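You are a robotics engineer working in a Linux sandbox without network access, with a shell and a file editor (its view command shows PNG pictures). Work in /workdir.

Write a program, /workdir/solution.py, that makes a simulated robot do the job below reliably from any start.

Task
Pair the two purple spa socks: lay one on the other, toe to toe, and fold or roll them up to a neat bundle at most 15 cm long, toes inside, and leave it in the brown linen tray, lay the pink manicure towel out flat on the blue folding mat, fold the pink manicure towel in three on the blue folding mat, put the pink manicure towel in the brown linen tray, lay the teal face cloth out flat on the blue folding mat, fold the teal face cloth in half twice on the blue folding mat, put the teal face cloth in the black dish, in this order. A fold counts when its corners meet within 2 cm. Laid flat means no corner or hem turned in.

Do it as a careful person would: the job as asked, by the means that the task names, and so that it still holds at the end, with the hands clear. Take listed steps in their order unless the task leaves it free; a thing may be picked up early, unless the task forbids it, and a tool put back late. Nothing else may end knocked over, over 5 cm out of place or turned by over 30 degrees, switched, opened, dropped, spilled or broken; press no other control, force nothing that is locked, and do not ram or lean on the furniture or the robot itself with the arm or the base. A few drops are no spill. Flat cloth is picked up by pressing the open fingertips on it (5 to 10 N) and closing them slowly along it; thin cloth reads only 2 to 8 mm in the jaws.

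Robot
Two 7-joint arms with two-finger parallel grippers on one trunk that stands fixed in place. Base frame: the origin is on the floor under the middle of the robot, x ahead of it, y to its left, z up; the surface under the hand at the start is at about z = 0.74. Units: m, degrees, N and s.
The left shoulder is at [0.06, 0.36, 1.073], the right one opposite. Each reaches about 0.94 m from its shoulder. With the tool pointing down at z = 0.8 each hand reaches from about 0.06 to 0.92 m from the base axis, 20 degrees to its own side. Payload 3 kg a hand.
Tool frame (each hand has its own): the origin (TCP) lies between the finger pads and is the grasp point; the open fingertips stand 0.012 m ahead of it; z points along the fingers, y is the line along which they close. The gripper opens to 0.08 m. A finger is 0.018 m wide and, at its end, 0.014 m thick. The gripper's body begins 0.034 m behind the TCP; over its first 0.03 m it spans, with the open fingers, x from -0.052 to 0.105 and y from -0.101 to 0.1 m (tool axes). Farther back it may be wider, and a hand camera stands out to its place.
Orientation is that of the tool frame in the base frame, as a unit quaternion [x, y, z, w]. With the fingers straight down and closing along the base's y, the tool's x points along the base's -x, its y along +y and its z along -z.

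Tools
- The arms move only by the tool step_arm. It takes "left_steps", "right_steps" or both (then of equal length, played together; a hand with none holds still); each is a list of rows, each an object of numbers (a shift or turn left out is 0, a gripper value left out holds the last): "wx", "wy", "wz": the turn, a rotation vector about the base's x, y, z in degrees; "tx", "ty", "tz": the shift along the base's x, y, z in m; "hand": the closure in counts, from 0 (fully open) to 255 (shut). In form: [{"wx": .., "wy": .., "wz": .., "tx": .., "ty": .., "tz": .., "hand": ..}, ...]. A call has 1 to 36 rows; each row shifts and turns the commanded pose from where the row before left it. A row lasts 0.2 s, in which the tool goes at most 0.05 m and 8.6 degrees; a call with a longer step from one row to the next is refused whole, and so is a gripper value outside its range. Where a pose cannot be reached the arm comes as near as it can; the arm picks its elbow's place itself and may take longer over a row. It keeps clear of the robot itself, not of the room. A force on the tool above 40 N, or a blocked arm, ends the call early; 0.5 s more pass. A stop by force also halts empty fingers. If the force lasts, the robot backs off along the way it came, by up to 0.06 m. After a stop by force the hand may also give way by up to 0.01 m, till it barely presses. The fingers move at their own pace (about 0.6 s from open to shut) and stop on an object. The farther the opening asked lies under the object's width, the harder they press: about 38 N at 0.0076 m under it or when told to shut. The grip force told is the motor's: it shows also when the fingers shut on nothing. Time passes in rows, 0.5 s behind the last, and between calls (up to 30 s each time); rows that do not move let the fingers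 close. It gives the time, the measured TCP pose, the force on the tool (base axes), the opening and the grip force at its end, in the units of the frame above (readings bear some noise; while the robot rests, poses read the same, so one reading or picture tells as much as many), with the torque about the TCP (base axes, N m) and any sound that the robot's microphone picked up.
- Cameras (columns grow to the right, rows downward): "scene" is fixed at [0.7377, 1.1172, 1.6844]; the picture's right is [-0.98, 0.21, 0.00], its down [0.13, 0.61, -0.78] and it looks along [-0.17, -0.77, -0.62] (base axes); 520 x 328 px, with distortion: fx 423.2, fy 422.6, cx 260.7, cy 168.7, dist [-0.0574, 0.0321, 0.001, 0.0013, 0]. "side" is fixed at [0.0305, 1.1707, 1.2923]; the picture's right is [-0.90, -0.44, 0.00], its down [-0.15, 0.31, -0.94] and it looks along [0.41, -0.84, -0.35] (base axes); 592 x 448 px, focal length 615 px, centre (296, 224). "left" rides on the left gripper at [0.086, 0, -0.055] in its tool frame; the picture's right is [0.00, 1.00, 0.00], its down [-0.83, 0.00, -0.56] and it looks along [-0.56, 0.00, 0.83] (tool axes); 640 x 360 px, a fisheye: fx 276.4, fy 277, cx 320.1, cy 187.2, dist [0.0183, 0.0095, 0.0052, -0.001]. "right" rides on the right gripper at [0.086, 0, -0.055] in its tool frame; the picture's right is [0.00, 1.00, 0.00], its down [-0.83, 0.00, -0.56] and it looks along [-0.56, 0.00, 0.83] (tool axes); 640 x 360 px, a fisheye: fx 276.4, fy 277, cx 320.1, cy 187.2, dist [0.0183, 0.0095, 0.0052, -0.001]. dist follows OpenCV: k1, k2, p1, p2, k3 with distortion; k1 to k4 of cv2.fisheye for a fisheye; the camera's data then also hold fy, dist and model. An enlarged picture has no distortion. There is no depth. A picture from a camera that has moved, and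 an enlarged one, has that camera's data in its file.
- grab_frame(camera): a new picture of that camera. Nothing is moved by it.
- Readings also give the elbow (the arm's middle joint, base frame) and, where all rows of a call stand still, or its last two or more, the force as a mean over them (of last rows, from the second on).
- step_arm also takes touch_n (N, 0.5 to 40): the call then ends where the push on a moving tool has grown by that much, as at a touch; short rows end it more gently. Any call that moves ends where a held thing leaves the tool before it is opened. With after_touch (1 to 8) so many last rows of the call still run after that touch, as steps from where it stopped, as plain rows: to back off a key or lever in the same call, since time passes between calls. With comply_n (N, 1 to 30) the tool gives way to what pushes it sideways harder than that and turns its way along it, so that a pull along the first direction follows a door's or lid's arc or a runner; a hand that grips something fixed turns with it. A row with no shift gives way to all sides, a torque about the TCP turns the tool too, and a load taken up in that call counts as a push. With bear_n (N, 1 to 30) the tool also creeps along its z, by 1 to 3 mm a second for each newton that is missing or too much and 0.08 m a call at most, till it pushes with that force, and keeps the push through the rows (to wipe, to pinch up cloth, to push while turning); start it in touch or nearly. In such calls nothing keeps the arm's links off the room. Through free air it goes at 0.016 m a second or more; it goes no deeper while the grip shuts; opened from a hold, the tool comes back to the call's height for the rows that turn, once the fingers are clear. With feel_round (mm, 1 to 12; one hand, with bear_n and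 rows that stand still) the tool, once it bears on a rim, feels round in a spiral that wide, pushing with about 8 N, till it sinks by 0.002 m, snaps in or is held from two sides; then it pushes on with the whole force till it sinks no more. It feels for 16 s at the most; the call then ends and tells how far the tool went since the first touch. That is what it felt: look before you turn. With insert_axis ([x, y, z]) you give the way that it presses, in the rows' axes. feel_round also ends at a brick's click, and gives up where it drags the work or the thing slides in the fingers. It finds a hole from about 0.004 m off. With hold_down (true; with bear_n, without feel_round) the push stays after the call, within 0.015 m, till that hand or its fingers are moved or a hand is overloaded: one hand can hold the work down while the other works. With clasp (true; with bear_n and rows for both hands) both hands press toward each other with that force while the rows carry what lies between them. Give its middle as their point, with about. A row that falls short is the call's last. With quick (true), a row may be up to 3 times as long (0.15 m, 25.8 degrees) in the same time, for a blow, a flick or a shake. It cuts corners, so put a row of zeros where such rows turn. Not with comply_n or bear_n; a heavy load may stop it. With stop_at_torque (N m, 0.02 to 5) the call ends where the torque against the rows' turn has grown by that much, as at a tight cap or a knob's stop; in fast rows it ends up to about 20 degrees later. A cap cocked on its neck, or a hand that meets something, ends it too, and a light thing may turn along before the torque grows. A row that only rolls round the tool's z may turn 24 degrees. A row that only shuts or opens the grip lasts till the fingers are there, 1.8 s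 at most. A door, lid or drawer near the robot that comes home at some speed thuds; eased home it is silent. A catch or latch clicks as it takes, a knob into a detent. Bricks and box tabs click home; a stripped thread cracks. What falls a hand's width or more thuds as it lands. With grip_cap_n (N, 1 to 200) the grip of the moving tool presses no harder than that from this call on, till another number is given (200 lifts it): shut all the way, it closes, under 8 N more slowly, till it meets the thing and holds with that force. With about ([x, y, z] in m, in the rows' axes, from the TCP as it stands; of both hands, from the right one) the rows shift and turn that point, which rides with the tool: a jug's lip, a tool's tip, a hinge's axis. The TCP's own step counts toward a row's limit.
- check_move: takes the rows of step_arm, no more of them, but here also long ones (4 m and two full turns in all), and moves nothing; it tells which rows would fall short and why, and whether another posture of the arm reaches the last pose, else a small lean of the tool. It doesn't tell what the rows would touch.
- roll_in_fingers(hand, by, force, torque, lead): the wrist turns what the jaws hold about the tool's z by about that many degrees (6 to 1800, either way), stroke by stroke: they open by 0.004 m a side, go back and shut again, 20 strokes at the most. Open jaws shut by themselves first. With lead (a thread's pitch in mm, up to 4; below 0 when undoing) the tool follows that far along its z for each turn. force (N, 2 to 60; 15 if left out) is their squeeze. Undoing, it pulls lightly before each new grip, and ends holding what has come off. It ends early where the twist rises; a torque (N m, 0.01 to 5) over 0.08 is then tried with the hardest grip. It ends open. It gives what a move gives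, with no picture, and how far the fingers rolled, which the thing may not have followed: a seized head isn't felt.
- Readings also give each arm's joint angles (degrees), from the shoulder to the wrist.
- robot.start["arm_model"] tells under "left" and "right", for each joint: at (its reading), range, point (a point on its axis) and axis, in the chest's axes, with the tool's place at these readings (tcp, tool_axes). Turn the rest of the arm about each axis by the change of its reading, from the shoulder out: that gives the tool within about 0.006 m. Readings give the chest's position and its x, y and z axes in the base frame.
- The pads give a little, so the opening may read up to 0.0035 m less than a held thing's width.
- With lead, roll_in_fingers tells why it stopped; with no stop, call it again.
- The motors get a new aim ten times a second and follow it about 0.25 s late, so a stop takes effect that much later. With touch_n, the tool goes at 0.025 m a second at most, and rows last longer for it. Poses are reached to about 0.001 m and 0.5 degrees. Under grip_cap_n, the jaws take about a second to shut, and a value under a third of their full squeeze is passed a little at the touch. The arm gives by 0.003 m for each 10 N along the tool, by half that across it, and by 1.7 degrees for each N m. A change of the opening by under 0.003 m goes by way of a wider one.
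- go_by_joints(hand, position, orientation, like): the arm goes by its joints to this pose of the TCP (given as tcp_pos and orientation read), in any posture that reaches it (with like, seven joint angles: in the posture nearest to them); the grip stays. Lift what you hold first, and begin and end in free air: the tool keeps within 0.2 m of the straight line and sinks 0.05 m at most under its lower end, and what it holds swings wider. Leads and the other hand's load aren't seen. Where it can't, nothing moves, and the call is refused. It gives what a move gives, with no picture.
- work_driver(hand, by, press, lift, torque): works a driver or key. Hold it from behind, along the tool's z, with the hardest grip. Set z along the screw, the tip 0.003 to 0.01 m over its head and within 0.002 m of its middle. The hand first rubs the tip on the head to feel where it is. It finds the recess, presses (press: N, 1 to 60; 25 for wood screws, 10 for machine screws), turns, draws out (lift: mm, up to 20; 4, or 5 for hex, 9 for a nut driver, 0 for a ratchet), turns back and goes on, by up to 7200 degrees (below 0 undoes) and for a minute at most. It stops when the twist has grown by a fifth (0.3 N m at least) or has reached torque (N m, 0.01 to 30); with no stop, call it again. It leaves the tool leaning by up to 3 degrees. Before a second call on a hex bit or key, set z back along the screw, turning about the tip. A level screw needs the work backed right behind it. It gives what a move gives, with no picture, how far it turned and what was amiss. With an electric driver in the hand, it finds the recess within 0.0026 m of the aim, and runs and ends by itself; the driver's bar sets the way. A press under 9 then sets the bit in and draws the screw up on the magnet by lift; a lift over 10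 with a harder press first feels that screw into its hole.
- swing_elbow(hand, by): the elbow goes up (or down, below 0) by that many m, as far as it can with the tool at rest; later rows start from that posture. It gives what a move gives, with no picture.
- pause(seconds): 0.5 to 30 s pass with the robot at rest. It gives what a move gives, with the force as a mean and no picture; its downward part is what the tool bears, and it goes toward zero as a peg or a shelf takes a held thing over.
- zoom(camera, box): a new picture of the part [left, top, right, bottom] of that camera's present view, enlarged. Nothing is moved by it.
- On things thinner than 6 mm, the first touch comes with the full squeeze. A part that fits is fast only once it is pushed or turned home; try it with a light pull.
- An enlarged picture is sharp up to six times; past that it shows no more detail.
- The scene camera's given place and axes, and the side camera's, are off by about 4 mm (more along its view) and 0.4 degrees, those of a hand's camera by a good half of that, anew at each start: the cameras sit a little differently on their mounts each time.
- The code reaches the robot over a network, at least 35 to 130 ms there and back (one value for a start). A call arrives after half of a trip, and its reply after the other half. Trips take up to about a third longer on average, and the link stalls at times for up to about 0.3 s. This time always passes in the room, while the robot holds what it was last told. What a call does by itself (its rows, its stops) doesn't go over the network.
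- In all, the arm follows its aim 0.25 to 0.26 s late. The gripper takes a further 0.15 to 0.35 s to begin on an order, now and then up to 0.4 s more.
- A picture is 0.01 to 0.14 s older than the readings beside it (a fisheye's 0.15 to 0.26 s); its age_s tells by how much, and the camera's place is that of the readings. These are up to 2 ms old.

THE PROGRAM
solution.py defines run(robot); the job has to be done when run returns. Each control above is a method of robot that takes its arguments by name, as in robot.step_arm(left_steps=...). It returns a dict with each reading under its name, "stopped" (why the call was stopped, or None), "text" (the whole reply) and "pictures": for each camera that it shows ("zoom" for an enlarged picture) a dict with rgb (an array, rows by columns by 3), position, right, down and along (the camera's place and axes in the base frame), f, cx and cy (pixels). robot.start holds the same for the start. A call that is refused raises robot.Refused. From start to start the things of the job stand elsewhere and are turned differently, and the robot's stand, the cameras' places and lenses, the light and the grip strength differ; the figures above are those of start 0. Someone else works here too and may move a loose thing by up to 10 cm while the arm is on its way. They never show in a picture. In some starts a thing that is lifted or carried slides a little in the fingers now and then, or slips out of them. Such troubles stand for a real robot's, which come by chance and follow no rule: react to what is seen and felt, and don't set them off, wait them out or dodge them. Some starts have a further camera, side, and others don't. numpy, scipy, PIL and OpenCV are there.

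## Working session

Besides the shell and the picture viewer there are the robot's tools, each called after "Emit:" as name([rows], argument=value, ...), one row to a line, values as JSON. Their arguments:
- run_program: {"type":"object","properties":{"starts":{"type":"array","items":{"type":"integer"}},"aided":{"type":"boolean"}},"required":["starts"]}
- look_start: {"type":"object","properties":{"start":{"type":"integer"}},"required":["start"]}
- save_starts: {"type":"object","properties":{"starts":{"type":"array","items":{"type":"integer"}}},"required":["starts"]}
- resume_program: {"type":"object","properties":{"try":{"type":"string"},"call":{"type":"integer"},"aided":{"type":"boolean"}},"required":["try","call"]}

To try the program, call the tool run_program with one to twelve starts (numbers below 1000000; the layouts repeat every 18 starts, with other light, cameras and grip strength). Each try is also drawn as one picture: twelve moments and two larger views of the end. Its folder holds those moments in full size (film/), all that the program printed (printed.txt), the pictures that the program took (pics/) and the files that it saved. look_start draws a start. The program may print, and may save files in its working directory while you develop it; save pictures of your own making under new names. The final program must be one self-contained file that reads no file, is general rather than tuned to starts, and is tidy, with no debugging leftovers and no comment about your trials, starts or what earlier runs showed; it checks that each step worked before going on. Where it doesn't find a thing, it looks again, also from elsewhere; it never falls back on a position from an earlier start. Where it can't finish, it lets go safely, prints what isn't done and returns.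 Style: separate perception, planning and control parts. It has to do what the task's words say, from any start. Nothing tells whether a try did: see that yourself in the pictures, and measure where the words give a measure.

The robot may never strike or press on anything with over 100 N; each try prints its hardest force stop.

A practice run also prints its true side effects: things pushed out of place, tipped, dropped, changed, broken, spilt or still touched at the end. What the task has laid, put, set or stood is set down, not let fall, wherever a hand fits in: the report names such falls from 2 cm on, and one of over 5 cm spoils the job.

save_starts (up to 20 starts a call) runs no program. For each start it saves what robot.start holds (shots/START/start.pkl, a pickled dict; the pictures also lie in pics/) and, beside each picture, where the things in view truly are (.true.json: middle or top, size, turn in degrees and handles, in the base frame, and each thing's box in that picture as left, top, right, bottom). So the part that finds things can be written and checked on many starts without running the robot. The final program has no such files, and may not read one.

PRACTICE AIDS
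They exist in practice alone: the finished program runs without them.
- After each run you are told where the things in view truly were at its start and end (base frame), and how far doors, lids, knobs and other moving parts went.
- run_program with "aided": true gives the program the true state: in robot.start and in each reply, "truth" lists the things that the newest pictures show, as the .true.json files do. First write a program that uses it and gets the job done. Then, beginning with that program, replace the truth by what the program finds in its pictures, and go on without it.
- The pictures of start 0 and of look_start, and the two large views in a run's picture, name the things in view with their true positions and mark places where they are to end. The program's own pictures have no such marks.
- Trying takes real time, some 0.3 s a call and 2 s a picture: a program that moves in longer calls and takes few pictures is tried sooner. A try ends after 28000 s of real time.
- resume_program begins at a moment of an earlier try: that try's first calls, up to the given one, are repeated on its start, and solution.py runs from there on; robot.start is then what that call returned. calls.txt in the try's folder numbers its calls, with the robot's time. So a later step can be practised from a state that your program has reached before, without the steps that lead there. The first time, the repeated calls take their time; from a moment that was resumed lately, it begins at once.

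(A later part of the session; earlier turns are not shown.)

```bash
cd /workdir; diff dev_019/p4_job.py dev/p4_job.py; diff dev_019/p2_planning.py dev/p2_planning.py; cat dev/mont2.py dev/vc.py
```

```text
140c140,141
<         """Pick a sock up by an end and lay it stretched out beside the other one."""
---
>         """Pick a sock up by an end and lay it stretched out beside the other one. Of one that lies
>         doubled, the top layer alone is taken, at either end."""
142c143,145
<         tip, outward = (sock.toe, sock.foot) if sock else loose_end(shape, base.heel if base else shape.middle)
---
>         is_doubled = shape.length < 0.25 and any(shape is cloth.shape for cloth in self.cloths)
>         away_from = base.heel if base and not is_doubled else shape.middle + self.chance.normal(0, 0.04, 2)
>         tip, outward = (sock.toe, sock.foot) if sock else loose_end(shape, away_from)
148c151,152
<         grip = Grip.at_edge(tip, outward, max(cloth.height_near(tip - outward * 0.03), TABLE_Z + LAYER), 0.055)
---
>         height = max(cloth.height_near(tip - outward * 0.03), TABLE_Z + LAYER)
>         grip = top_grip(cloth, tip - outward * 0.045, outward) if is_doubled else Grip.at_edge(tip, outward, height, 0.055)
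150,151c154,155
<         note("lay out", tip, outward, end, way, turn)  # DEV
<         if self.take_one(hand, grip, turn):
---
>         note("lay out", is_doubled, tip, outward, end, way, turn)  # DEV
>         if self.take_one(hand, grip, turn, force=2.5 if is_doubled else 7.0):
218,219c222,223
<         """Bring the bundle to the tray, or to the mat if no hand reaches both; returns by how much it was turned."""
<         arms, cloth = self.arms, self.cloths[0]
---
>         """Bring the bundle to the tray, or nearer to it if no hand reaches both; returns by how much it was turned."""
>         arms, cloth, way = self.arms, self.cloths[0], tray.side_towards(-Y)[0]
222,223c226,227
<         turn = wrap(heading(tray.axis) - heading(spine), 0, 90)
<         if not self.take_one(hand, grip, thinnest=0.0075):
---
>         turn = turn_between(spine, way)
>         if not self.take_one(hand, grip, turn, thinnest=0.0075):
227c231
<         above = Pose(at(place, start.position[2]), start.yaw + turn)
---
>         above = Pose(at(place - way * 0.035, start.position[2]), start.yaw + turn)
234c238
<             if arms.carry({hand: within_reach(hand, above.moved_to(place, FLOOR_Z + FINGERTIP + 0.014), 8.0)}, 0.08):
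---
>             if arms.carry({hand: bundle_landing(hand, above.moved_to(place, FLOOR_Z + FINGERTIP + 0.014), way)}, 0.08):
255c259
<         for _ in range(5):
---
>         for _ in range(9):
312c316
<             self.unfurl(middle_grip(cloth, direction(self.chance.uniform(0, 360))), place, 2.5)
---
>             self.unfurl(top_grip(cloth, cloth.shape.middle, direction(self.chance.uniform(0, 360))), place, 2.5)
433a438
>         if V.get("spy"): spy("side" if "side" in arms.robot.start["pictures"] else "scene", arms.position(hand), 0.1, "pinched")  # DEV
202,205c202,205
< def middle_grip(cloth, outward):
<     """A grip on the top layer in the middle of a cloth."""
<     top = cloth.height_near(cloth.shape.middle, 0.02)
<     return Grip(cloth.true_place(cloth.shape.middle, top) - outward * 0.02, outward, top, 0.045)
---
> def top_grip(cloth, place, outward):
>     """A grip on the top layer of a cloth."""
>     top = cloth.height_near(place, 0.02)
>     return Grip(cloth.true_place(place, top) - outward * 0.02, outward, top, 0.045)
411c411
<                     Fold(Y, 1.0, 2, 0.028, beyond=(-0.002, 0.0), aside=0.003, lead=0.002, spread=(0.007, 0.001)))
---
>                     Fold(Y, 1.0, 2, 0.028, beyond=(-0.004, 0.001), lead=0.0, spread=((0.006, 0.001), (0.002, 0))))
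493c493,494
<     """The hand that takes the bundle, where it brings it, and whether that is in the tray."""
---
>     """The hand that takes the bundle, where it brings it, and whether that is in the tray.
>     If not, it is a place on the bare table beside the mat that both hands reach."""
495,497c496,503
<     if can_reach("right", grip.pose_for("right")) and grip.point[1] < mat.centre[1] + mat.length / 2:
<         return "right", near - way * 0.06, True
<     return "left", np.array([mat.centre[0] + 0.03, np.clip(0.0, mat.centre[1] - 0.1, mat.centre[1] + 0.1)]), False
---
>     if dist(grip.point, SHOULDER["right"][:2]) < 0.8 and can_reach("right", grip.pose_for("right")):
>         return "right", near - way * 0.045, True
>     return "left", mat.centre + [-0.085, mat.length / 2 + 0.075], False
> 
> 
> def bundle_landing(hand, end, way):
>     """Poses that set the bundle down while moving that way, so that what hangs from the fingers trails behind."""
>     return [within_reach(hand, pose, 8.0) for pose in (end.shifted(at(-way * V.get("trail", 0.035), 0.045)), end)]
import sys,glob,re,cv2,numpy as np
px,C=int(sys.argv[3]),int(sys.argv[4]); ims=[]; lim=int(sys.argv[5]) if len(sys.argv)>5 else 999
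for run in sorted(sum((glob.glob('/workdir/runs/'+g) for g in sys.argv[1].split(',')),[])):
    fs=[f for f in sorted(glob.glob(run+'/m*.png')) if re.search(sys.argv[2],f.split('/')[-1])][:lim]
    for f in fs:
        im=cv2.imread(f); s=px/max(im.shape[:2]); im=cv2.resize(im,None,fx=s,fy=s,interpolation=cv2.INTER_AREA); o=np.zeros((px,px,3),np.uint8); o[:im.shape[0],:im.shape[1]]=im[:px,:px]
        cv2.putText(o,run.split('start')[1]+' '+re.sub('pink_|teal_|purple_','',f.split('/')[-1][1:-4]),(3,px-5),0,0.45,(0,255,255),1); ims.append(o)
ims+=[ims[0]*0]*(-len(ims)%C); cv2.imwrite('/workdir/v/a.png',np.vstack([np.hstack(ims[i:i+C]) for i in range(0,len(ims),C)]))
import sys,glob,pickle,re,numpy as np,cv2
sys.path.insert(0,'/workdir'); import solution as S
S.note=lambda *a:None
def items(run,colour,pat):
    import os
    ds=sorted(glob.glob(run+'/d*_*.pkl')); ds=[d for d in ds if re.search(r'_(pink|teal|purple).pkl',d)]; out=[]; k=-1
    for l in open(run+'/log.txt'):
        if l.strip().endswith('cut off'): k+=1
        m=re.search(r'pic (\d+) (pink|teal|purple)_(\w+)',l)
        if m:
            k+=1
            if m.group(2)==colour and re.search(pat,m.group(3)): out.append((ds[k],m.group(1)+m.group(3)))
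    return out
def crisp(im):
    g=im.astype(np.float32).mean(2); lo,hi=np.percentile(g,[30,99.5]); return np.uint8(np.clip((im.astype(np.float32)-lo*0.5)/(hi-lo*0.5)*200,0,255))
if __name__=='__main__':
    colour,pat,half,px,cols=sys.argv[2],sys.argv[3],float(sys.argv[4]),int(sys.argv[5]),int(sys.argv[6]); ims=[]
    for run in sorted(sum((glob.glob('/workdir/runs/'+g) for g in sys.argv[1].split(',')),[]),key=lambda d:(d.split('_')[0],int(re.findall(r'start(\d+)',d)[0]))):
        for f,lab in items(run,colour,pat):
            p,m,h,z=pickle.load(open(f,'rb')); c=S.see_cloths(p,S.Grid(m,np.array(h),0.001),z,colour)
            if not c or c[0].shape.length>2*half: continue
            g=S.Grid(c[0].shape.centre,half,2*half/px); im=crisp(S.rectify(p[0],g,c[0].level(30))[0]); n=int(0.02/g.cell)
            cv2.line(im,(4,px-22),(4+n,px-22),(255,255,0),2); cv2.putText(im,re.findall(r'start(\d+)',run)[0]+' '+lab,(3,px-5),0,0.45,(255,255,0),1); ims.append(im)
    ims+=[ims[0]*0]*(-len(ims)%cols); a=np.vstack([np.hstack(ims[i:i+cols]) for i in range(0,len(ims),cols)]); cv2.imwrite('/workdir/v/a.png',a[...,::-1]); print(a.shape)
```

```bash
cd /workdir/dev; python3 vc.py '019_start7[2357],019_start8[0135]' purple 'bundle|moved' 0.1 300 6
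```

```text
(1200, 1800, 3)
```

View /workdir/v/a.png

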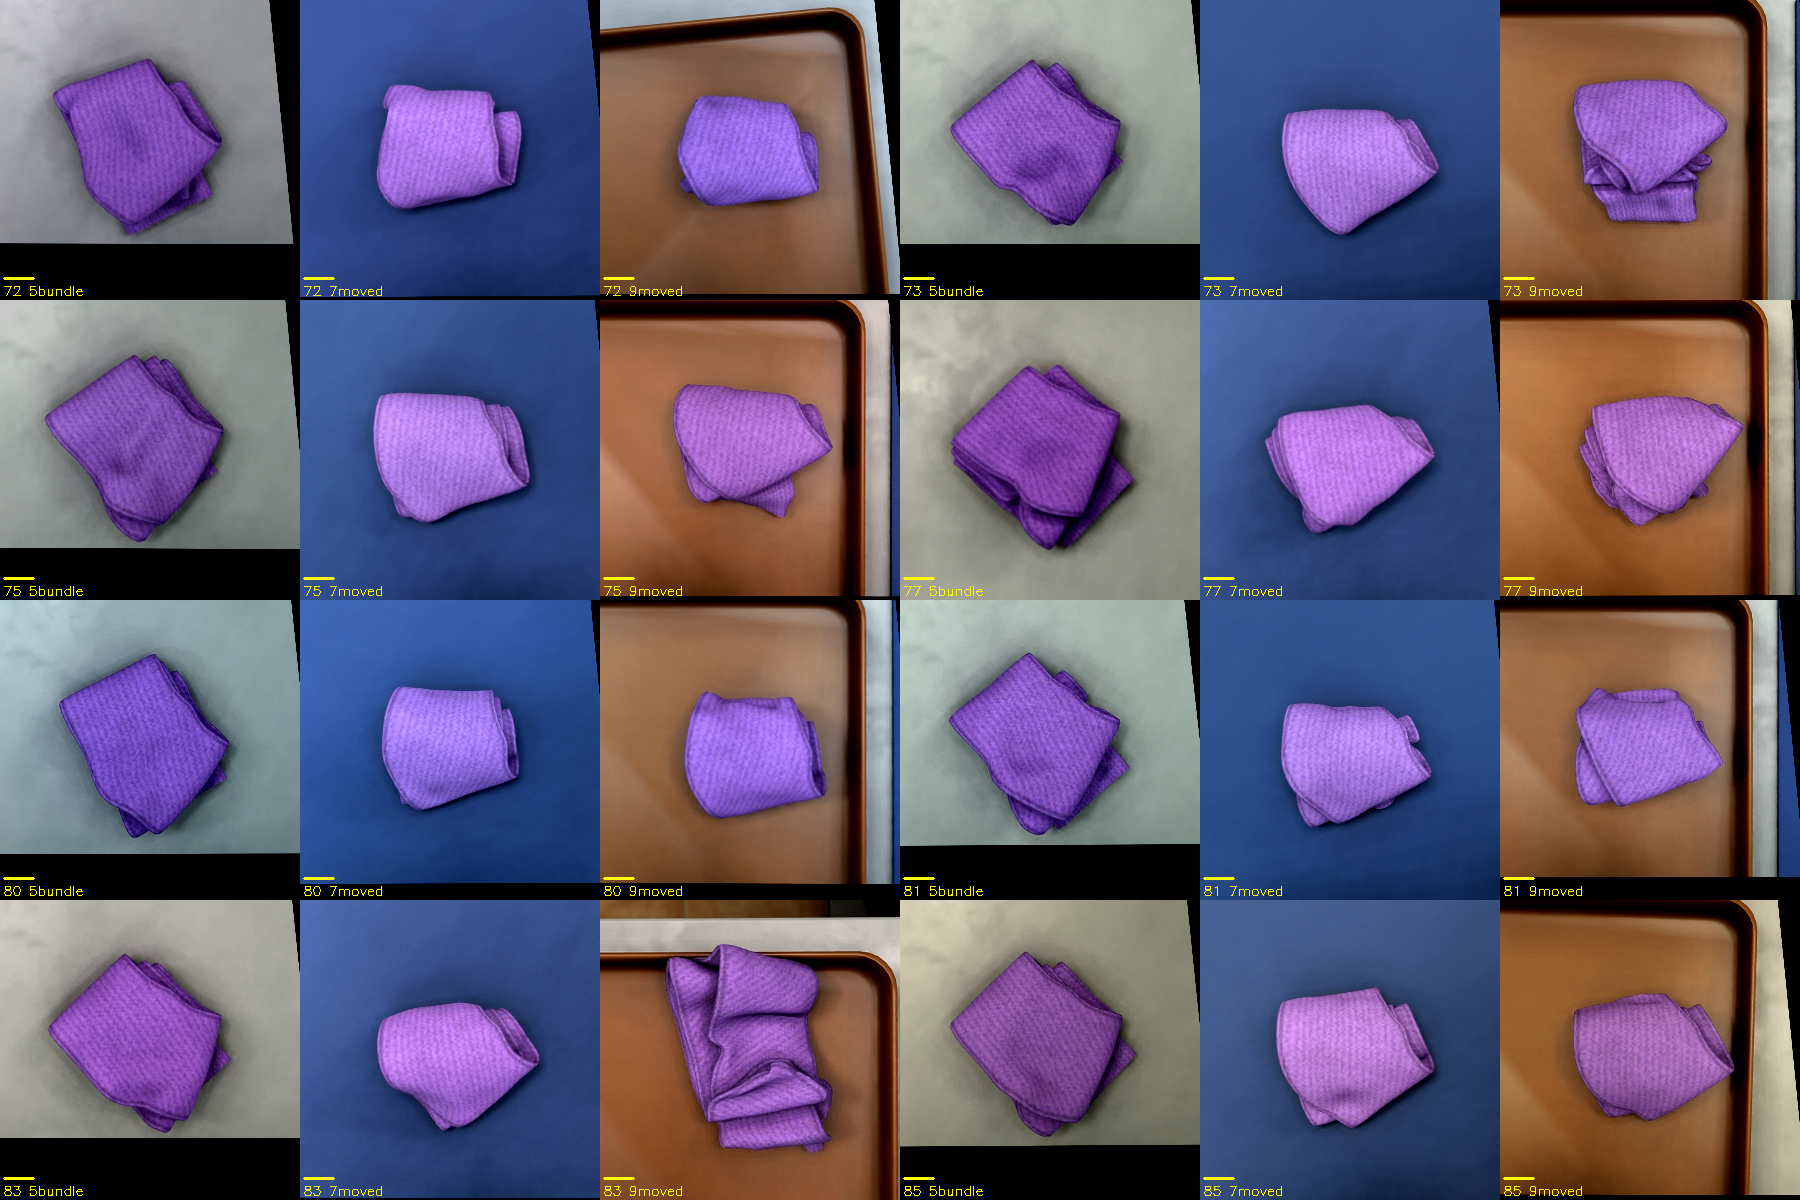

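```bash
cd /workdir/dev; python3 vc.py '020_start7[378],020_start8[13567]' purple 'bundle|moved' 0.115 300 6; cp ../v/a.png ../v/b.png; python3 mont2.py '020_start7[378],020_start8[13567]' 'carried' 400 4 2
```

```text
(1200, 1800, 3)
```

View /workdir/v/b.png

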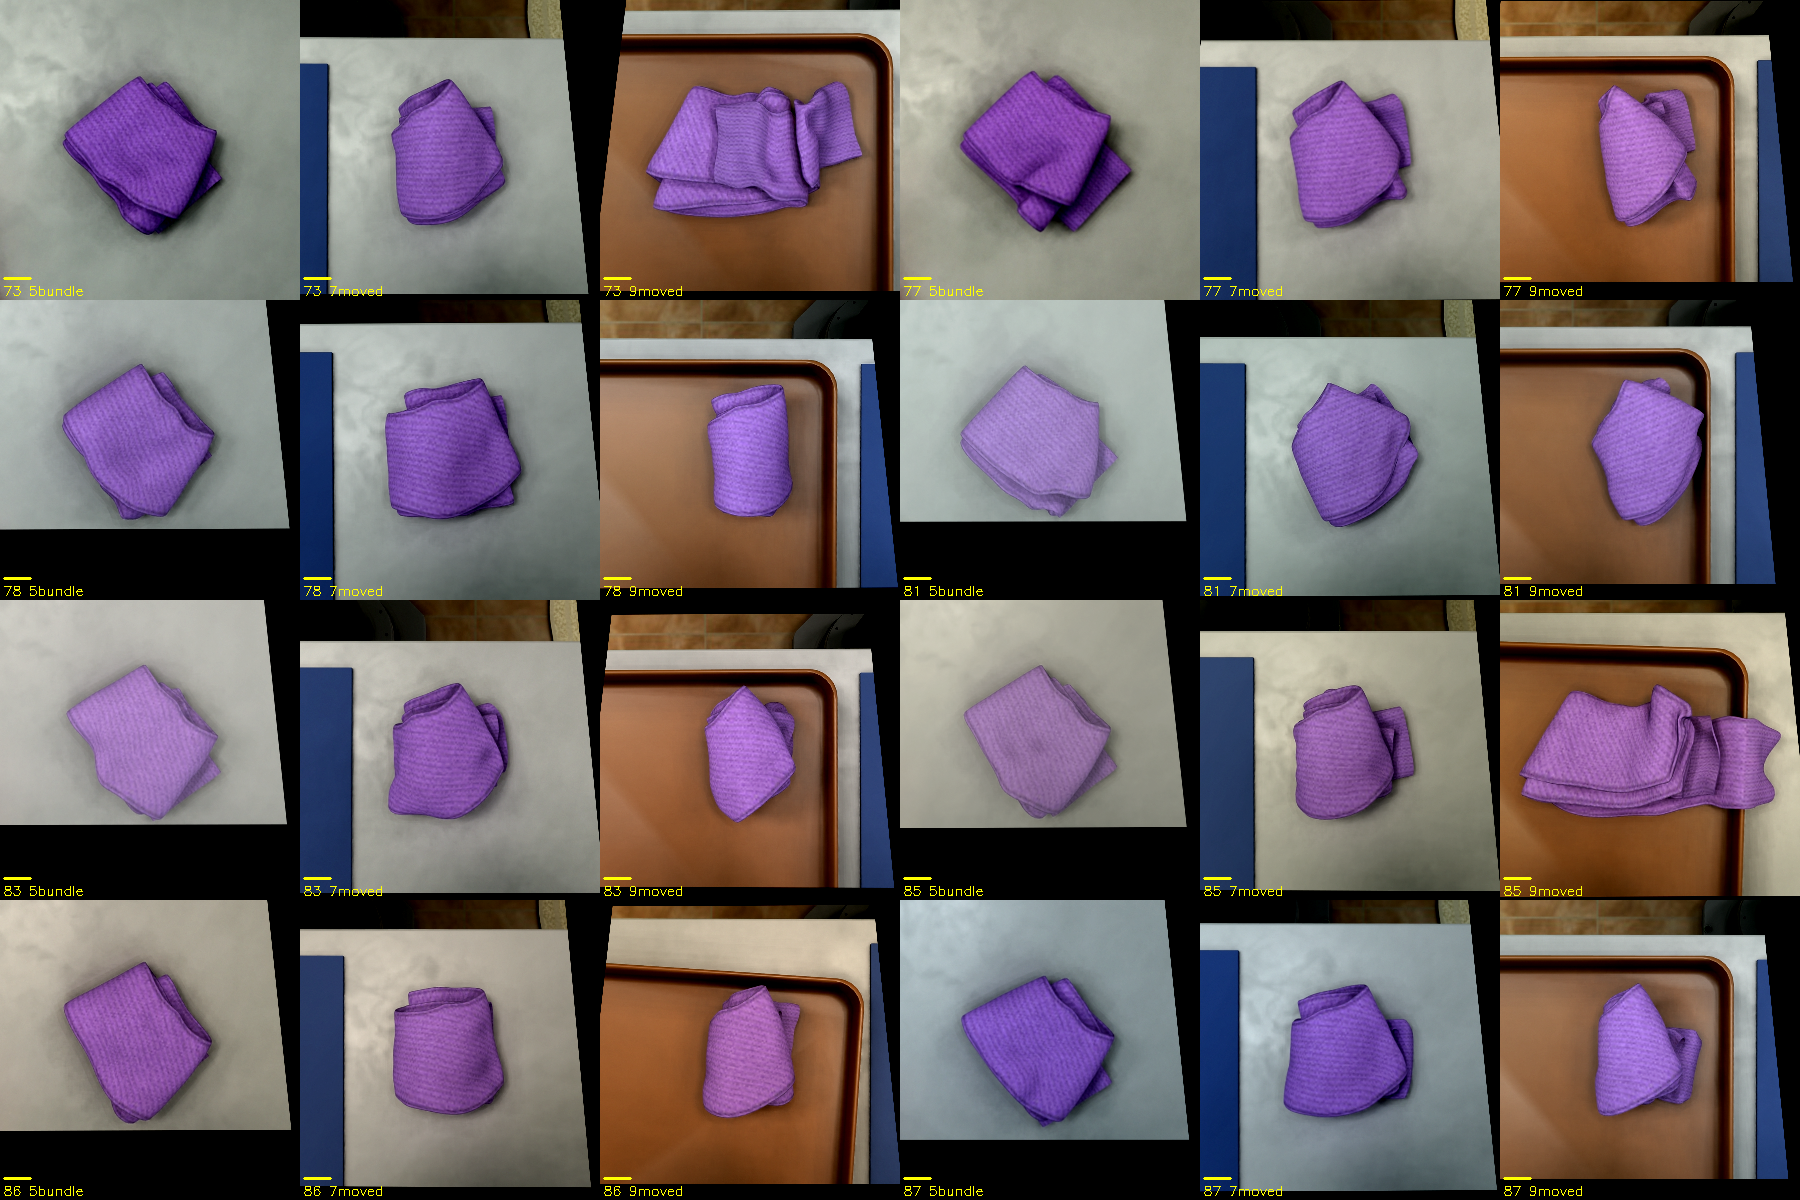

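View /workdir/v/a.png

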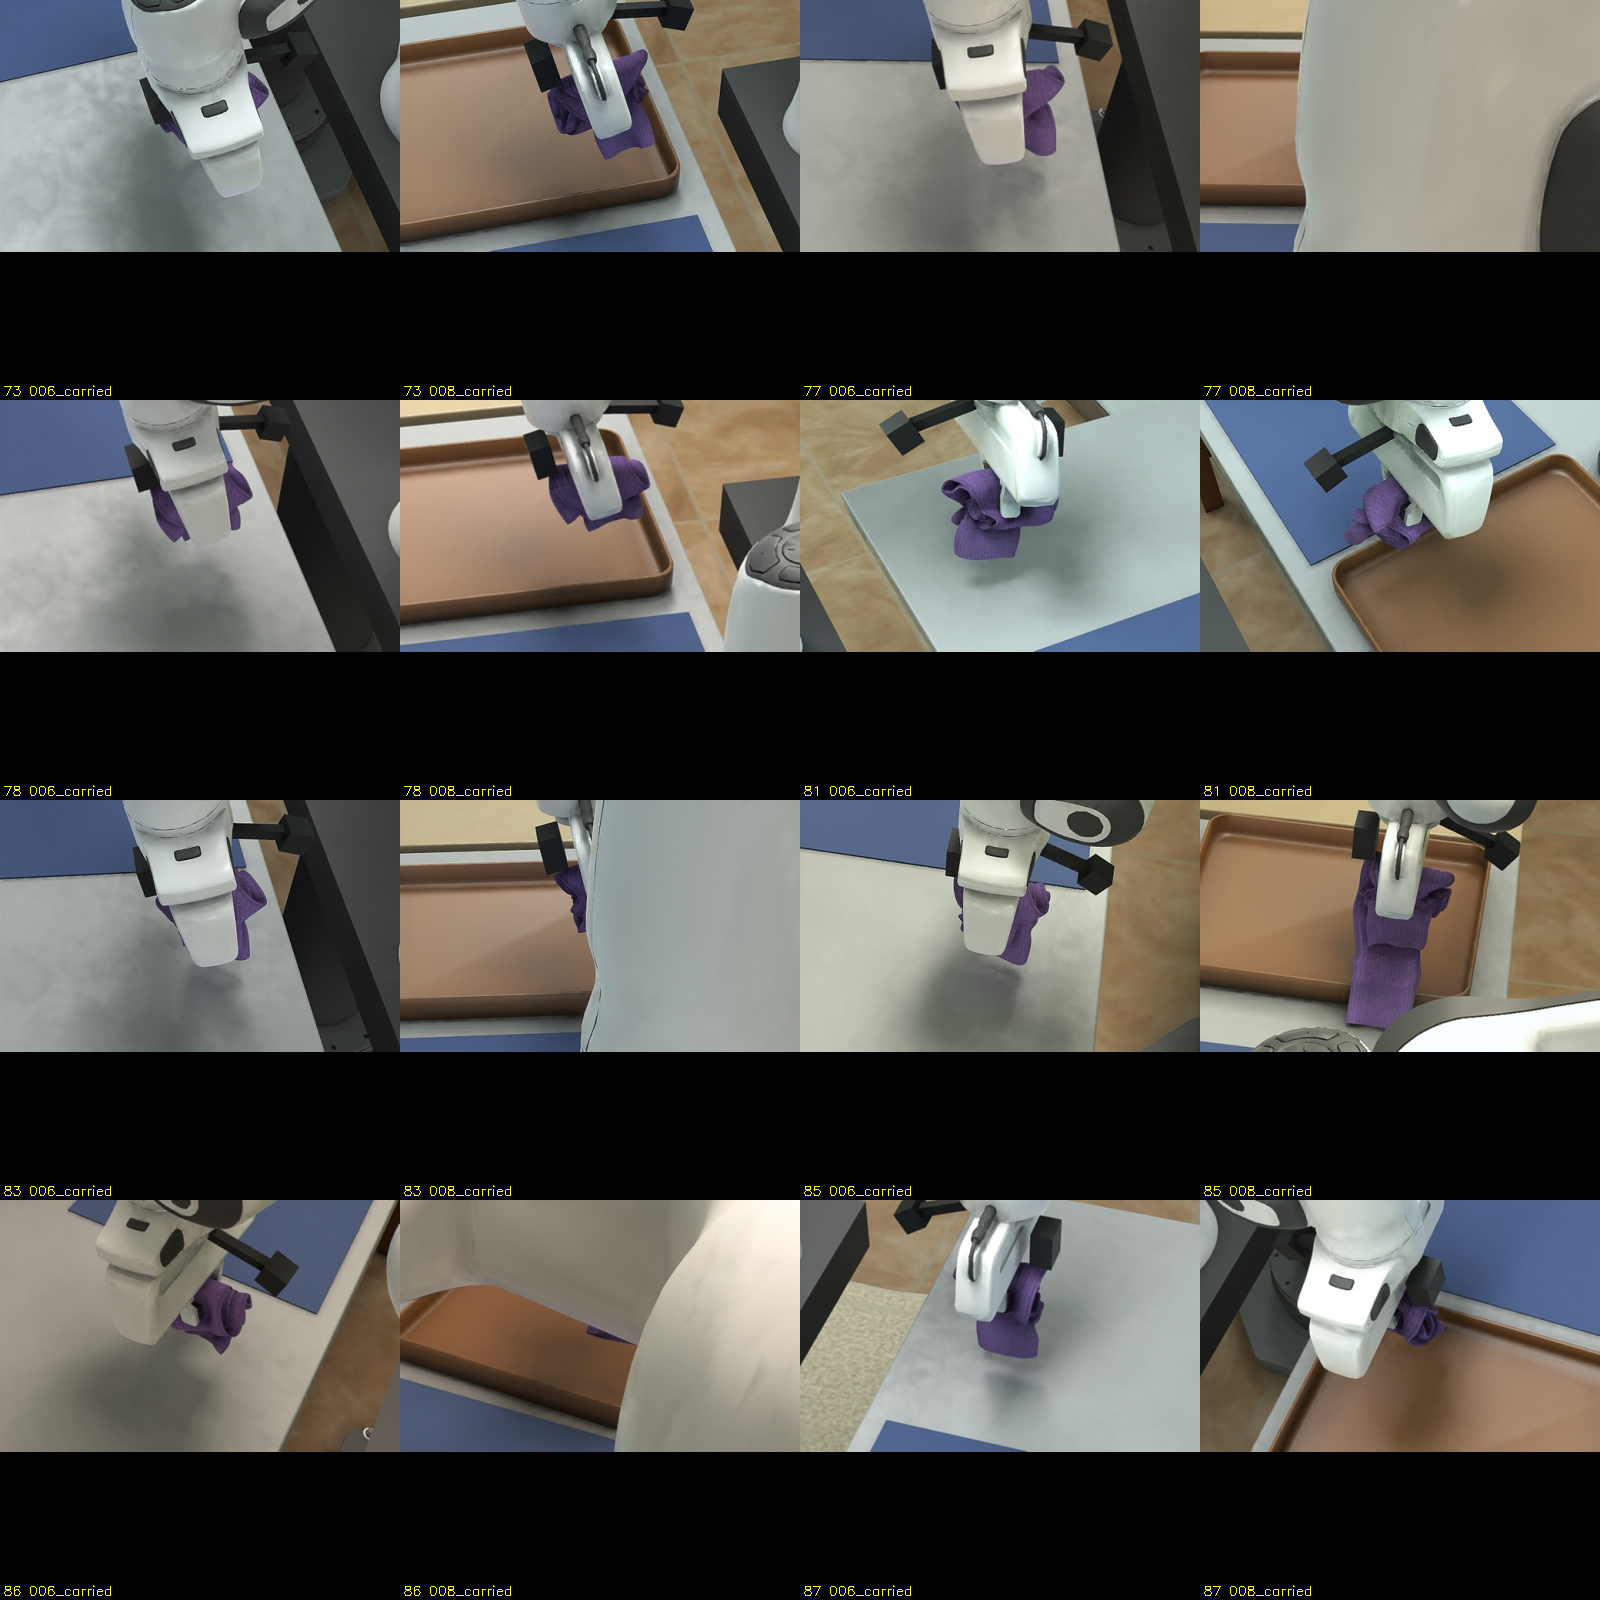

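```bash
cd /workdir; for d in runs/017_start* runs/019_start* runs/020_start*; do echo -n "$(basename $d): "; python3 - $d <<'E'
import sys,re
L=open(sys.argv[1]+'/log.txt').read().split('\n'); on=False; out=[]
for l in L:
    if 'pink' in l or 'teal' in l or 'pairing' in l and on: break
    if '] bundle' in l:
        on=True; v=l.split()[2:]; out.append('[%d %dx%d h%d]'%(int(v[0]),1000*float(v[1]),1000*float(v[2]),1000*(float(v[4])-.74)))
    m=re.search(r"pinch \{'(\w+)': \(([\d.]+), ([\d.]+)",l)
    if m and on: out.append('%s z%d o%.1f'%(m.group(1)[0],1000*(float(m.group(2))-.752),1000*float(m.group(3))))
    if '] down' in l and on: out.append('F'+l.split()[2])
print(' '.join(out)[:260])
E
done
```

```text
017_start30: [1 119x107 h37] l z9 o22.0 F1.4 [1 111x97 h54] r z13 o19.4 F2.8 [1 108x99 h50]
017_start31: 
017_start32: [1 129x100 h37] l z11 o20.1 F4.9 [1 109x107 h49] r z15 o21.0 F5.8 [1 111x97 h50]
017_start33: 
017_start34: [1 122x101 h36] l z11 o19.9 F2.7 [1 115x106 h46] r z12 o18.9 F1.3 [1 116x98 h61]
017_start35: 
017_start36: [1 116x109 h38] l z10 o20.3 F2.3 [1 113x102 h54] r z14 o19.9 F1.4 [1 111x110 h51]
017_start37: 
017_start38: [1 118x106 h39] l z10 o21.8 F2.4 [1 117x85 h54] r z14 o20.7 F3.6 [1 113x94 h49]
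017_start39: 
017_start40: [1 125x102 h37] l z12 o21.3 F4.8 [1 114x105 h50] r z11 o20.3 F0.5 [1 114x106 h58]
017_start41: 
019_start72: [1 125x110 h48] l z9 o18.9 F2.2 [1 115x101 h58] r z13 o19.8 F3.3 [1 117x92 h62]
019_start73: [1 117x99 h40] l z12 o22.6 F5.3 [1 112x107 h54] r z17 o15.7 F5.4 [1 114x106 h48]
019_start75: [1 118x107 h37] l z12 o20.9 F3.6 [1 118x105 h49] r z10 o20.9 F0.2 [1 128x95 h51]
019_start77: [1 117x111 h38] l z10 o21.5 F2.2 [1 119x104 h52] r z13 o18.4 F2.9 [1 115x112 h55]
019_start78: [1 117x116 h38] l z11 o21.0 F4.4 [1 135x89 h51] r z16 o18.7 [1 116x116 h43] r z11 o18.0 [1 115x98 h44] r z11 o14.9 [1 113x96 h53] r z11 o16.5 [1 114x102 h43] r z11 o16.2 [1 129x121 h40]
019_start80: [1 124x102 h39] l z10 o19.6 F3.5 [1 111x98 h54] r z13 o18.9 F3.1 [1 108x101 h50]
019_start81: [1 118x107 h41] l z10 o21.5 F4.3 [1 112x103 h53] r z14 o14.6 F2.3 [1 122x98 h61]
019_start83: [1 122x101 h36] l z12 o20.6 F5.0 [1 110x109 h50] r z18 o18.8 F10.7 [1 151x107 h29]
019_start85: [1 118x106 h37] l z10 o18.7 F2.9 [1 112x112 h46] r z11 o18.3 F1.3 [1 111x103 h48]
019_start86: [1 119x99 h36] l z12 o20.4 F3.9 [1 111x108 h46] r z16 o17.6 F6.7 [1 123x92 h54]
019_start87: [1 123x106 h33] l z11 o19.6 F4.2 [1 115x101 h44] r z12 o19.6 F1.4 [1 116x95 h43]
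019_start89: [1 123x105 h41] l z10 o20.9 F3.4 [1 119x105 h51] r z12 o22.4 F1.4 [1 118x101 h48]
020_start68: [1 126x105 h35] l z11 o19.7 F2.3 [1 112x111 h40] r z12 o18.6 F3.2 [1 121x93 h47]
020_start72: [1 118x102 h38] l z11 o18.8 F0.7 [1 112x105 h39] r z10 o19.8 [1 115x110 h37] l z9 o19.2 F0.1 [1 111x108 h38] r z5 o19.3 [1 156x111 h41]
020_start73: [1 116x107 h36] l z11 o23.4 F1.4 [1 126x96 h47] r z11 o19.1 F5.6 [1 177x108 h27]
020_start75: 
020_start77: [1 123x110 h33] l z9 o22.1 F-0.5 [1 125x103 h41] r z7 o19.9 F0.7 [1 131x87 h57]
020_start78: [1 120x105 h36] l z11 o20.4 F1.6 [1 110x109 h33] r z9 o19.8 F0.8 [1 122x75 h55]
020_start80: [1 121x102 h38] l z11 o20.1 F4.2 [1 117x100 h47] l z14 o18.3 F1.7 [1 120x109 h40] l z8 o18.9 F-0.3 [1 121x109 h42] l z8 o18.6 F-0.1 [1 122x107 h43] l z8 o19.2 F-0.5 [1 122x106 h43] l z9 o19.2 F0.0 [1 123x104 h46]
020_start81: [1 118x109 h37] l z12 o22.3 F2.7 [1 116x111 h41] r z14 o18.4 F13.0 [1 126x96 h48]
020_start83: [1 122x105 h41] l z10 o21.1 F1.6 [1 118x102 h45] r z8 o19.1 F3.0 [1 130x86 h63]
020_start85: [1 118x106 h42] l z9 o20.3 F1.1 [1 115x108 h48] r z11 o16.0 F4.4 [1 216x107 h29]
020_start86: [1 123x103 h43] l z10 o21.5 F1.2 [1 112x96 h47] r z13 o18.7 F6.1 [1 127x84 h59]
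020_start87: [1 123x103 h37] l z11 o19.6 F0.3 [1 114x111 h39] r z10 o17.7 F5.9 [1 126x99 h59]
```

```bash
cd /workdir/dev; python3 mont2.py '020_start7[23]' 'pairing' 230 8; grep -E "lay out|socks |loose|stopped|no option|out of reach|lag|pinch" ../runs/020_start73/log.txt | cut -c1-170 | sed -n 12,75p
```

```text
[174|1593s] socks [(0.014, 0.7679)] 0
[174|1593s] loose None
[174|1593s] lay out True [ 0.3216 -0.3214] [-0.3793  0.9253] [0.4275 0.12  ] [0. 1.] -22.292571229270497
[186|1702s] pinch {'right': (0.7746, 0.0041, 11.2, 1.9)}
[231|1858s] socks [(0.0221, 0.752), (0.0105, 0.7712)] 0
[231|1858s] loose None
[231|1858s] lay out True [ 0.3009 -0.479 ] [-0.9701 -0.2426] [0.4275 0.12  ] [0. 1.] -104.0413271692352
[246|1899s] pinch {'right': (0.7756, 0.0019, 28.9, 0.0)}
[267|2029s] socks [(0.0286, 0.7541)] 0
[267|2029s] loose None
[267|2030s] lay out False [ 0.3775 -0.1296] [-0.4265 -0.9045] [0.3475 0.33  ] [-1. -0.] -64.75509631990818
[274|2071s] pinch {'left': (0.7575, 0.0035, 19.6, 7.3)}
[301|2164s] socks [(0.0244, 0.7438), (0.0149, 0.7614)] 1
[301|2164s] loose 0.0148895
[301|2164s] lay out False [ 0.4535 -0.0948] [ 0.3251 -0.9457] [0.3166 0.4605] [-0.9853 -0.1707] -112.54884332175924
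[313|2202s] pinch {'left': (0.7578, 0.0055, 25.3, 5.5)}
[340|2296s] socks [(0.025, 0.7462), (0.0244, 0.747)] 2
[348|2321s] pinch {'left': (0.7543, 0.0036, 22.0, 6.1)}
[362|2397s] socks [(0.0378, 0.7484)] 0
[362|2397s] loose 0.009335
[372|2423s] pinch {'left': (0.7544, 0.0041, 25.7, 7.0)}
[388|2496s] socks [(0.0315, 0.7489)] 1
[388|2496s] loose 0.0046264999999999995
[399|2534s] pinch {'left': (0.7559, 0.0041, 4.0, 6.3)}
[414|2592s] socks [(0.0353, 0.7504)] 0
[414|2592s] loose 0.0063735
[425|2630s] pinch {'left': (0.7558, 0.0034, 4.4, 11.4)}
[445|2701s] socks [(0.0377, 0.7461)] 1
[445|2701s] loose 0.007091
[454|2759s] pinch {'left': (0.7592, 0.0038, 8.9, 7.6)}
[470|2850s] socks [(0.0339, 0.7547)] 0
[470|2850s] loose None
[470|2850s] lay out False [0.3025 0.4266] [-0.5903  0.8072] [0.3175 0.15  ] [-1. -0.] 53.81944465111643
[481|2882s] pinch {'left': (0.7562, 0.0044, 8.3, 9.0)}
[494|2950s] lag {'left': array([-0.  ,  0.  , -0.05])} {'left': (array([  0.27,   0.15,   0.83, -90.16,  -9.89,  -9.36]), 0.26)}
[497|2952s] lag {'left': array([-0.283, -0.   , -0.353]), 'right': array([0.   , 0.   , 0.001])} {'left': (array([  0.55,   0.15,   1.14,   0.  , -22.  ,   0.  ]), 0.597)
[498|2955s] lag {'left': array([ 0.   ,  0.   , -0.087])} {'left': (array([  0.27,   0.15,   0.87, -90.16,  -9.89,  -9.36]), 0.26)}
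[510|2976s] socks [(0.0234, 0.7503), (0.0154, 0.7552)] 1
[510|2976s] loose 0.015423999999999998
[510|2976s] lay out False [0.4437 0.4366] [0.5635 0.8261] [0.2851 0.2937] [-0.9646 -0.2637] 122.10477794083297
[521|3013s] pinch {'left': (0.756, 0.0042, 25.9, 6.1)}
[549|3101s] socks [(0.0233, 0.7498), (0.019, 0.7488)] 1
[549|3101s] loose 0.0189745
[549|3101s] lay out False [0.527  0.3888] [0.7422 0.6702] [0.2851 0.2937] [-0.9646 -0.2637] 135.72507462541682
[557|3119s] pinch {'left': (0.754, 0.004, 24.5, 8.5)}
[572|3195s] lag {'left': array([ 0.  ,  0.  , -0.05])} {'left': (array([ 0.27,  0.29,  0.83, 87.69, 25.03, 23.  ]), 0.255)}
[585|3219s] socks [(0.0486, 0.7466)] 0
[585|3219s] loose 0.024958499999999998
[585|3219s] out of reach {'left': (array([  0.2516,   0.282 ,   0.7615, -71.84  , -22.    ,   3.    ]), 0.19708583804802032)}
[590|3229s] socks [(0.0486, 0.7492)] 0
[590|3229s] loose 0.024961999999999998
[590|3229s] out of reach {'left': (array([  0.2521,   0.2833,   0.7615, -72.5993, -22.    ,   3.    ]), 0.1962576595984677)}
[594|3238s] socks [(0.0486, 0.7506)] 0
[594|3238s] loose 0.024963
[594|3238s] out of reach {'left': (array([  0.2516,   0.2826,   0.7615, -72.1142, -22.    ,   3.    ]), 0.19661073727480016)}
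[599|3248s] socks [(0.0486, 0.7488)] 0
[599|3248s] loose 0.024995
[599|3248s] out of reach {'left': (array([  0.2524,   0.2835,   0.7615, -72.5919, -22.    ,   3.    ]), 0.19631388546089618)}
[599|3248s] SOCKS failed the socks could not be laid on one another
[613|3286s] pinch {'left': (0.7613, 0.0071, 23.7, 7.9)}
[642|3378s] pinch {'left': (0.7595, 0.0035, 18.4, 6.9), 'right': (0.763, 0.0124, 29.0, 6.3)}
[671|3485s] stopped: stopped in row 6 (left hand): the force on the tool passed its limit at 40 N (the readings are from after the stop); the commanded
[672|3489s] pinch {'left': (0.7596, 0.0044, 28.7, 5.5), 'right': (0.76, 0.0042, 29.1, 2.5)}
[708|3590s] pinch {'left': (0.7603, 0.0077, 6.4, 7.3), 'right': (0.7598, 0.007, 4.7, 8.9)}
```

View /workdir/v/a.png

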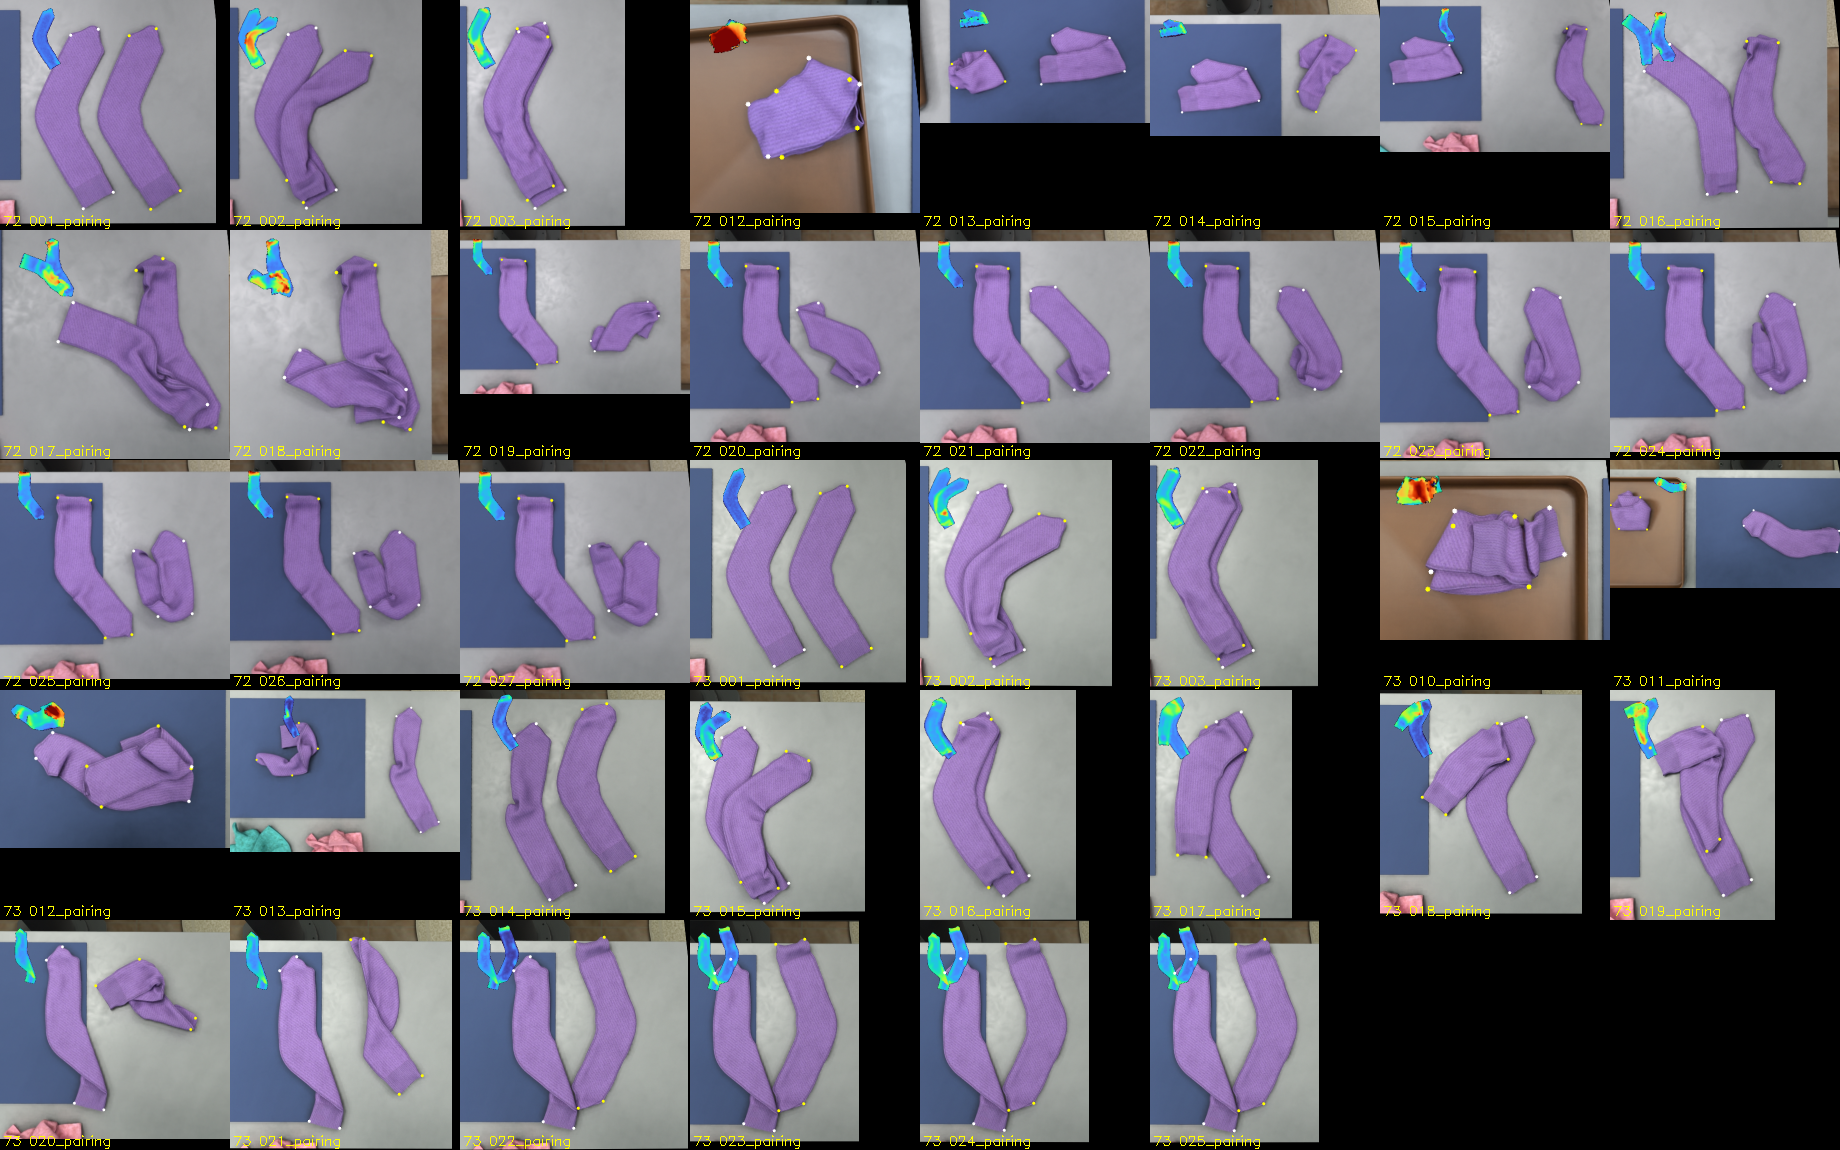

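```bash
cd /workdir; grep -H "force on the tool passed" runs/01[5-9]_*/log.txt runs/020_*/log.txt | sed 's/the force on the tool passed its limit//; s/(the readings.*//' | cut -c1-110; sed -n '/119|1101s/,/165|/p' runs/019_start78/log.txt | cut -c1-220; cd dev; python3 vc.py '019_start78' purple 'bundle|moved' 0.1 300 4; cp ../v/a.png ../v/b.png; python3 mont2.py '019_start78' 'carried' 400 4 4
```

```text
runs/015_start15/log.txt:[422|1470s] stopped: stopped in row 18 (right hand):  at 40 N 
runs/015_start15/log.txt:[449|1548s] stopped: stopped in row 2 (right hand):  at 40 N 
runs/015_start15/log.txt:[478|1624s] stopped: stopped in row 20 (right hand):  at 40 N 
runs/015_start15/log.txt:[486|1637s] stopped: stopped in row 17 (right hand):  at 40 N 
runs/015_start15/log.txt:[501|1671s] stopped: stopped in row 4 (right hand):  at 40 N 
runs/015_start15/log.txt:[558|1804s] stopped: stopped in row 12 (right hand):  at 40 N 
runs/015_start15/log.txt:[565|1814s] stopped: stopped in row 13 (right hand):  at 40 N 
runs/015_start15/log.txt:[578|1849s] stopped: stopped in row 2 (right hand):  at 40 N 
runs/015_start15/log.txt:[600|1904s] stopped: stopped in row 12 (right hand):  at 40 N 
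runs/015_start15/log.txt:[607|1914s] stopped: stopped in row 15 (right hand):  at 63 N 
runs/015_start15/log.txt:[651|2004s] stopped: stopped in row 20 (right hand):  at 62 N 
runs/015_start15/log.txt:[664|2025s] stopped: stopped in row 18 (right hand):  at 40 N 
runs/015_start15/log.txt:[678|2054s] stopped: stopped in row 15 (right hand):  at 40 N 
runs/015_start15/log.txt:[686|2066s] stopped: stopped in row 18 (right hand):  at 40 N 
runs/015_start15/log.txt:[698|2094s] stopped: stopped in row 11 (right hand):  at 40 N 
runs/015_start15/log.txt:[706|2107s] stopped: stopped in row 14 (right hand):  at 57 N 
runs/015_start15/log.txt:[730|2164s] stopped: stopped in row 11 (right hand):  at 40 N 
runs/015_start15/log.txt:[738|2176s] stopped: stopped in row 14 (right hand):  at 62 N 
runs/015_start15/log.txt:[748|2197s] stopped: stopped in row 11 (right hand):  at 40 N 
runs/015_start15/log.txt:[755|2209s] stopped: stopped in row 14 (right hand):  at 66 N 
runs/017_start37/log.txt:[124|410s] stopped: stopped in row 5 (left hand):  at 40 N 
runs/018_start54/log.txt:[924|2437s] stopped: stopped in row 5 (left hand):  at 40 N 
runs/018_start69/log.txt:[106|287s] stopped: stopped in row 6 (left hand):  at 40 N 
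runs/019_start77/log.txt:[318|2257s] stopped: stopped in row 6 (left hand):  at 40 N 
runs/019_start78/log.txt:[148|1434s] stopped: stopped in row 4 (right hand):  at 46 N 
runs/019_start78/log.txt:[178|1776s] stopped: stopped in row 3 (right hand):  at 51 N 
runs/019_start78/log.txt:[208|2008s] stopped: stopped in row 10 (right hand):  at 41 N 
runs/019_start78/log.txt:[210|2066s] stopped: stopped in row 4 (right hand):  at 54 N 
runs/019_start78/log.txt:[242|2379s] stopped: stopped in row 3 (right hand):  at 48 N 
runs/019_start78/log.txt:[270|2637s] stopped: stopped in row 10 (right hand):  at 40 N 
runs/019_start78/log.txt:[273|2697s] stopped: stopped in row 4 (right hand):  at 45 N 
runs/019_start78/log.txt:[403|3341s] stopped: stopped in row 5 (left hand):  at 42 N 
runs/019_start78/log.txt:[492|3610s] stopped: stopped in row 6 (left hand):  at 52 N 
runs/019_start78/log.txt:[523|3739s] stopped: stopped in row 6 (left hand):  at 47 N 
runs/019_start78/log.txt:[552|3844s] stopped: stopped in row 6 (left hand):  at 42 N 
runs/019_start78/log.txt:[580|3922s] stopped: stopped in row 6 (left hand):  at 45 N 
runs/019_start78/log.txt:[674|4181s] stopped: stopped in row 6 (left hand):  at 45 N 
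runs/019_start78/log.txt:[705|4278s] stopped: stopped in row 5 (left hand):  at 63 N 
runs/019_start78/log.txt:[733|4369s] stopped: stopped in row 6 (left hand):  at 45 N 
runs/019_start78/log.txt:[765|4458s] stopped: stopped in row 4 (left hand):  at 47 N 
runs/019_start86/log.txt:[1547|5534s] stopped: stopped in row 3 (left hand):  at 40 N 
runs/019_start87/log.txt:[736|3419s] stopped: stopped in row 6 (right hand):  at 40 N 
runs/020_start68/log.txt:[563|2698s] stopped: stopped in row 5 (left hand):  at 40 N 
runs/020_start72/log.txt:[460|2961s] stopped: stopped in row 3 (left hand):  at 40 N 
runs/020_start73/log.txt:[671|3485s] stopped: stopped in row 6 (left hand):  at 40 N 
runs/020_start73/log.txt:[821|3924s] stopped: stopped in row 6 (left hand):  at 40 N 
runs/020_start75/log.txt:[500|1432s] stopped: stopped in row 3 (right hand):  at 40 N 
runs/020_start85/log.txt:[249|2264s] stopped: stopped in row 2 (left hand):  at 48 N 
runs/020_start87/log.txt:[393|2110s] stopped: stopped in row 6 (left hand):  at 40 N 
[119|1101s] down 4.4 [0.4605 0.    ]
[127|1179s] twisted left 0.161 [161.8, -51.1, -113.4, 96.4, -30.5, 79.1, 56.0]
[132|1186s] by joints left [29.3, 27.8, 5.0, 97.5, 10.5, 73.6, 29.6] 0.007
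[132|1186s] pic 7 purple_moved
[132|1186s] dump 8
[132|1186s] TRUE purple [[[0.452, -0.054, 0.763], [0.521, -0.04, 0.757], [0.499, 0.036, 0.774], [0.45, 0.03, 0.764]], [[0.446, -0.045, 0.767], [0.513, -0.027, 0.776], [0.493, 0.062, 0.777], [0.448, 0.045, 0.761]]]
[132|1186s] bundle 1 0.13516898690750415 0.08943236282103631 0.1391733305465536 0.7913126396536827 0.7959015881761909
[135|1195s] clearance -0.362936480846083
[147|1376s] pinch {'right': (0.7681, 0.0187, 42.1, 7.9)}
[148|1434s] stopped: stopped in row 4 (right hand): the force on the tool passed its limit at 46 N (the readings are from after the stop); the commande
[160|1606s] pic 8 purple_moved
[160|1606s] dump 10
[160|1606s] TRUE purple [[[0.492, -0.05, 0.759], [0.566, -0.03, 0.765], [0.535, 0.045, 0.769], [0.477, 0.018, 0.751]], [[0.476, -0.038, 0.75], [0.566, 0.006, 0.771], [0.516, 0.069, 0.762], [0.456, 0.025, 0.74]]]
[160|1606s] bundle 1 0.11668343983482096 0.11643101007725402 0.13392402193006292 0.7839247393570841 0.7939292724691331
[165|1615s] clearance -0.3657259682641606
(600, 1200, 3)
```

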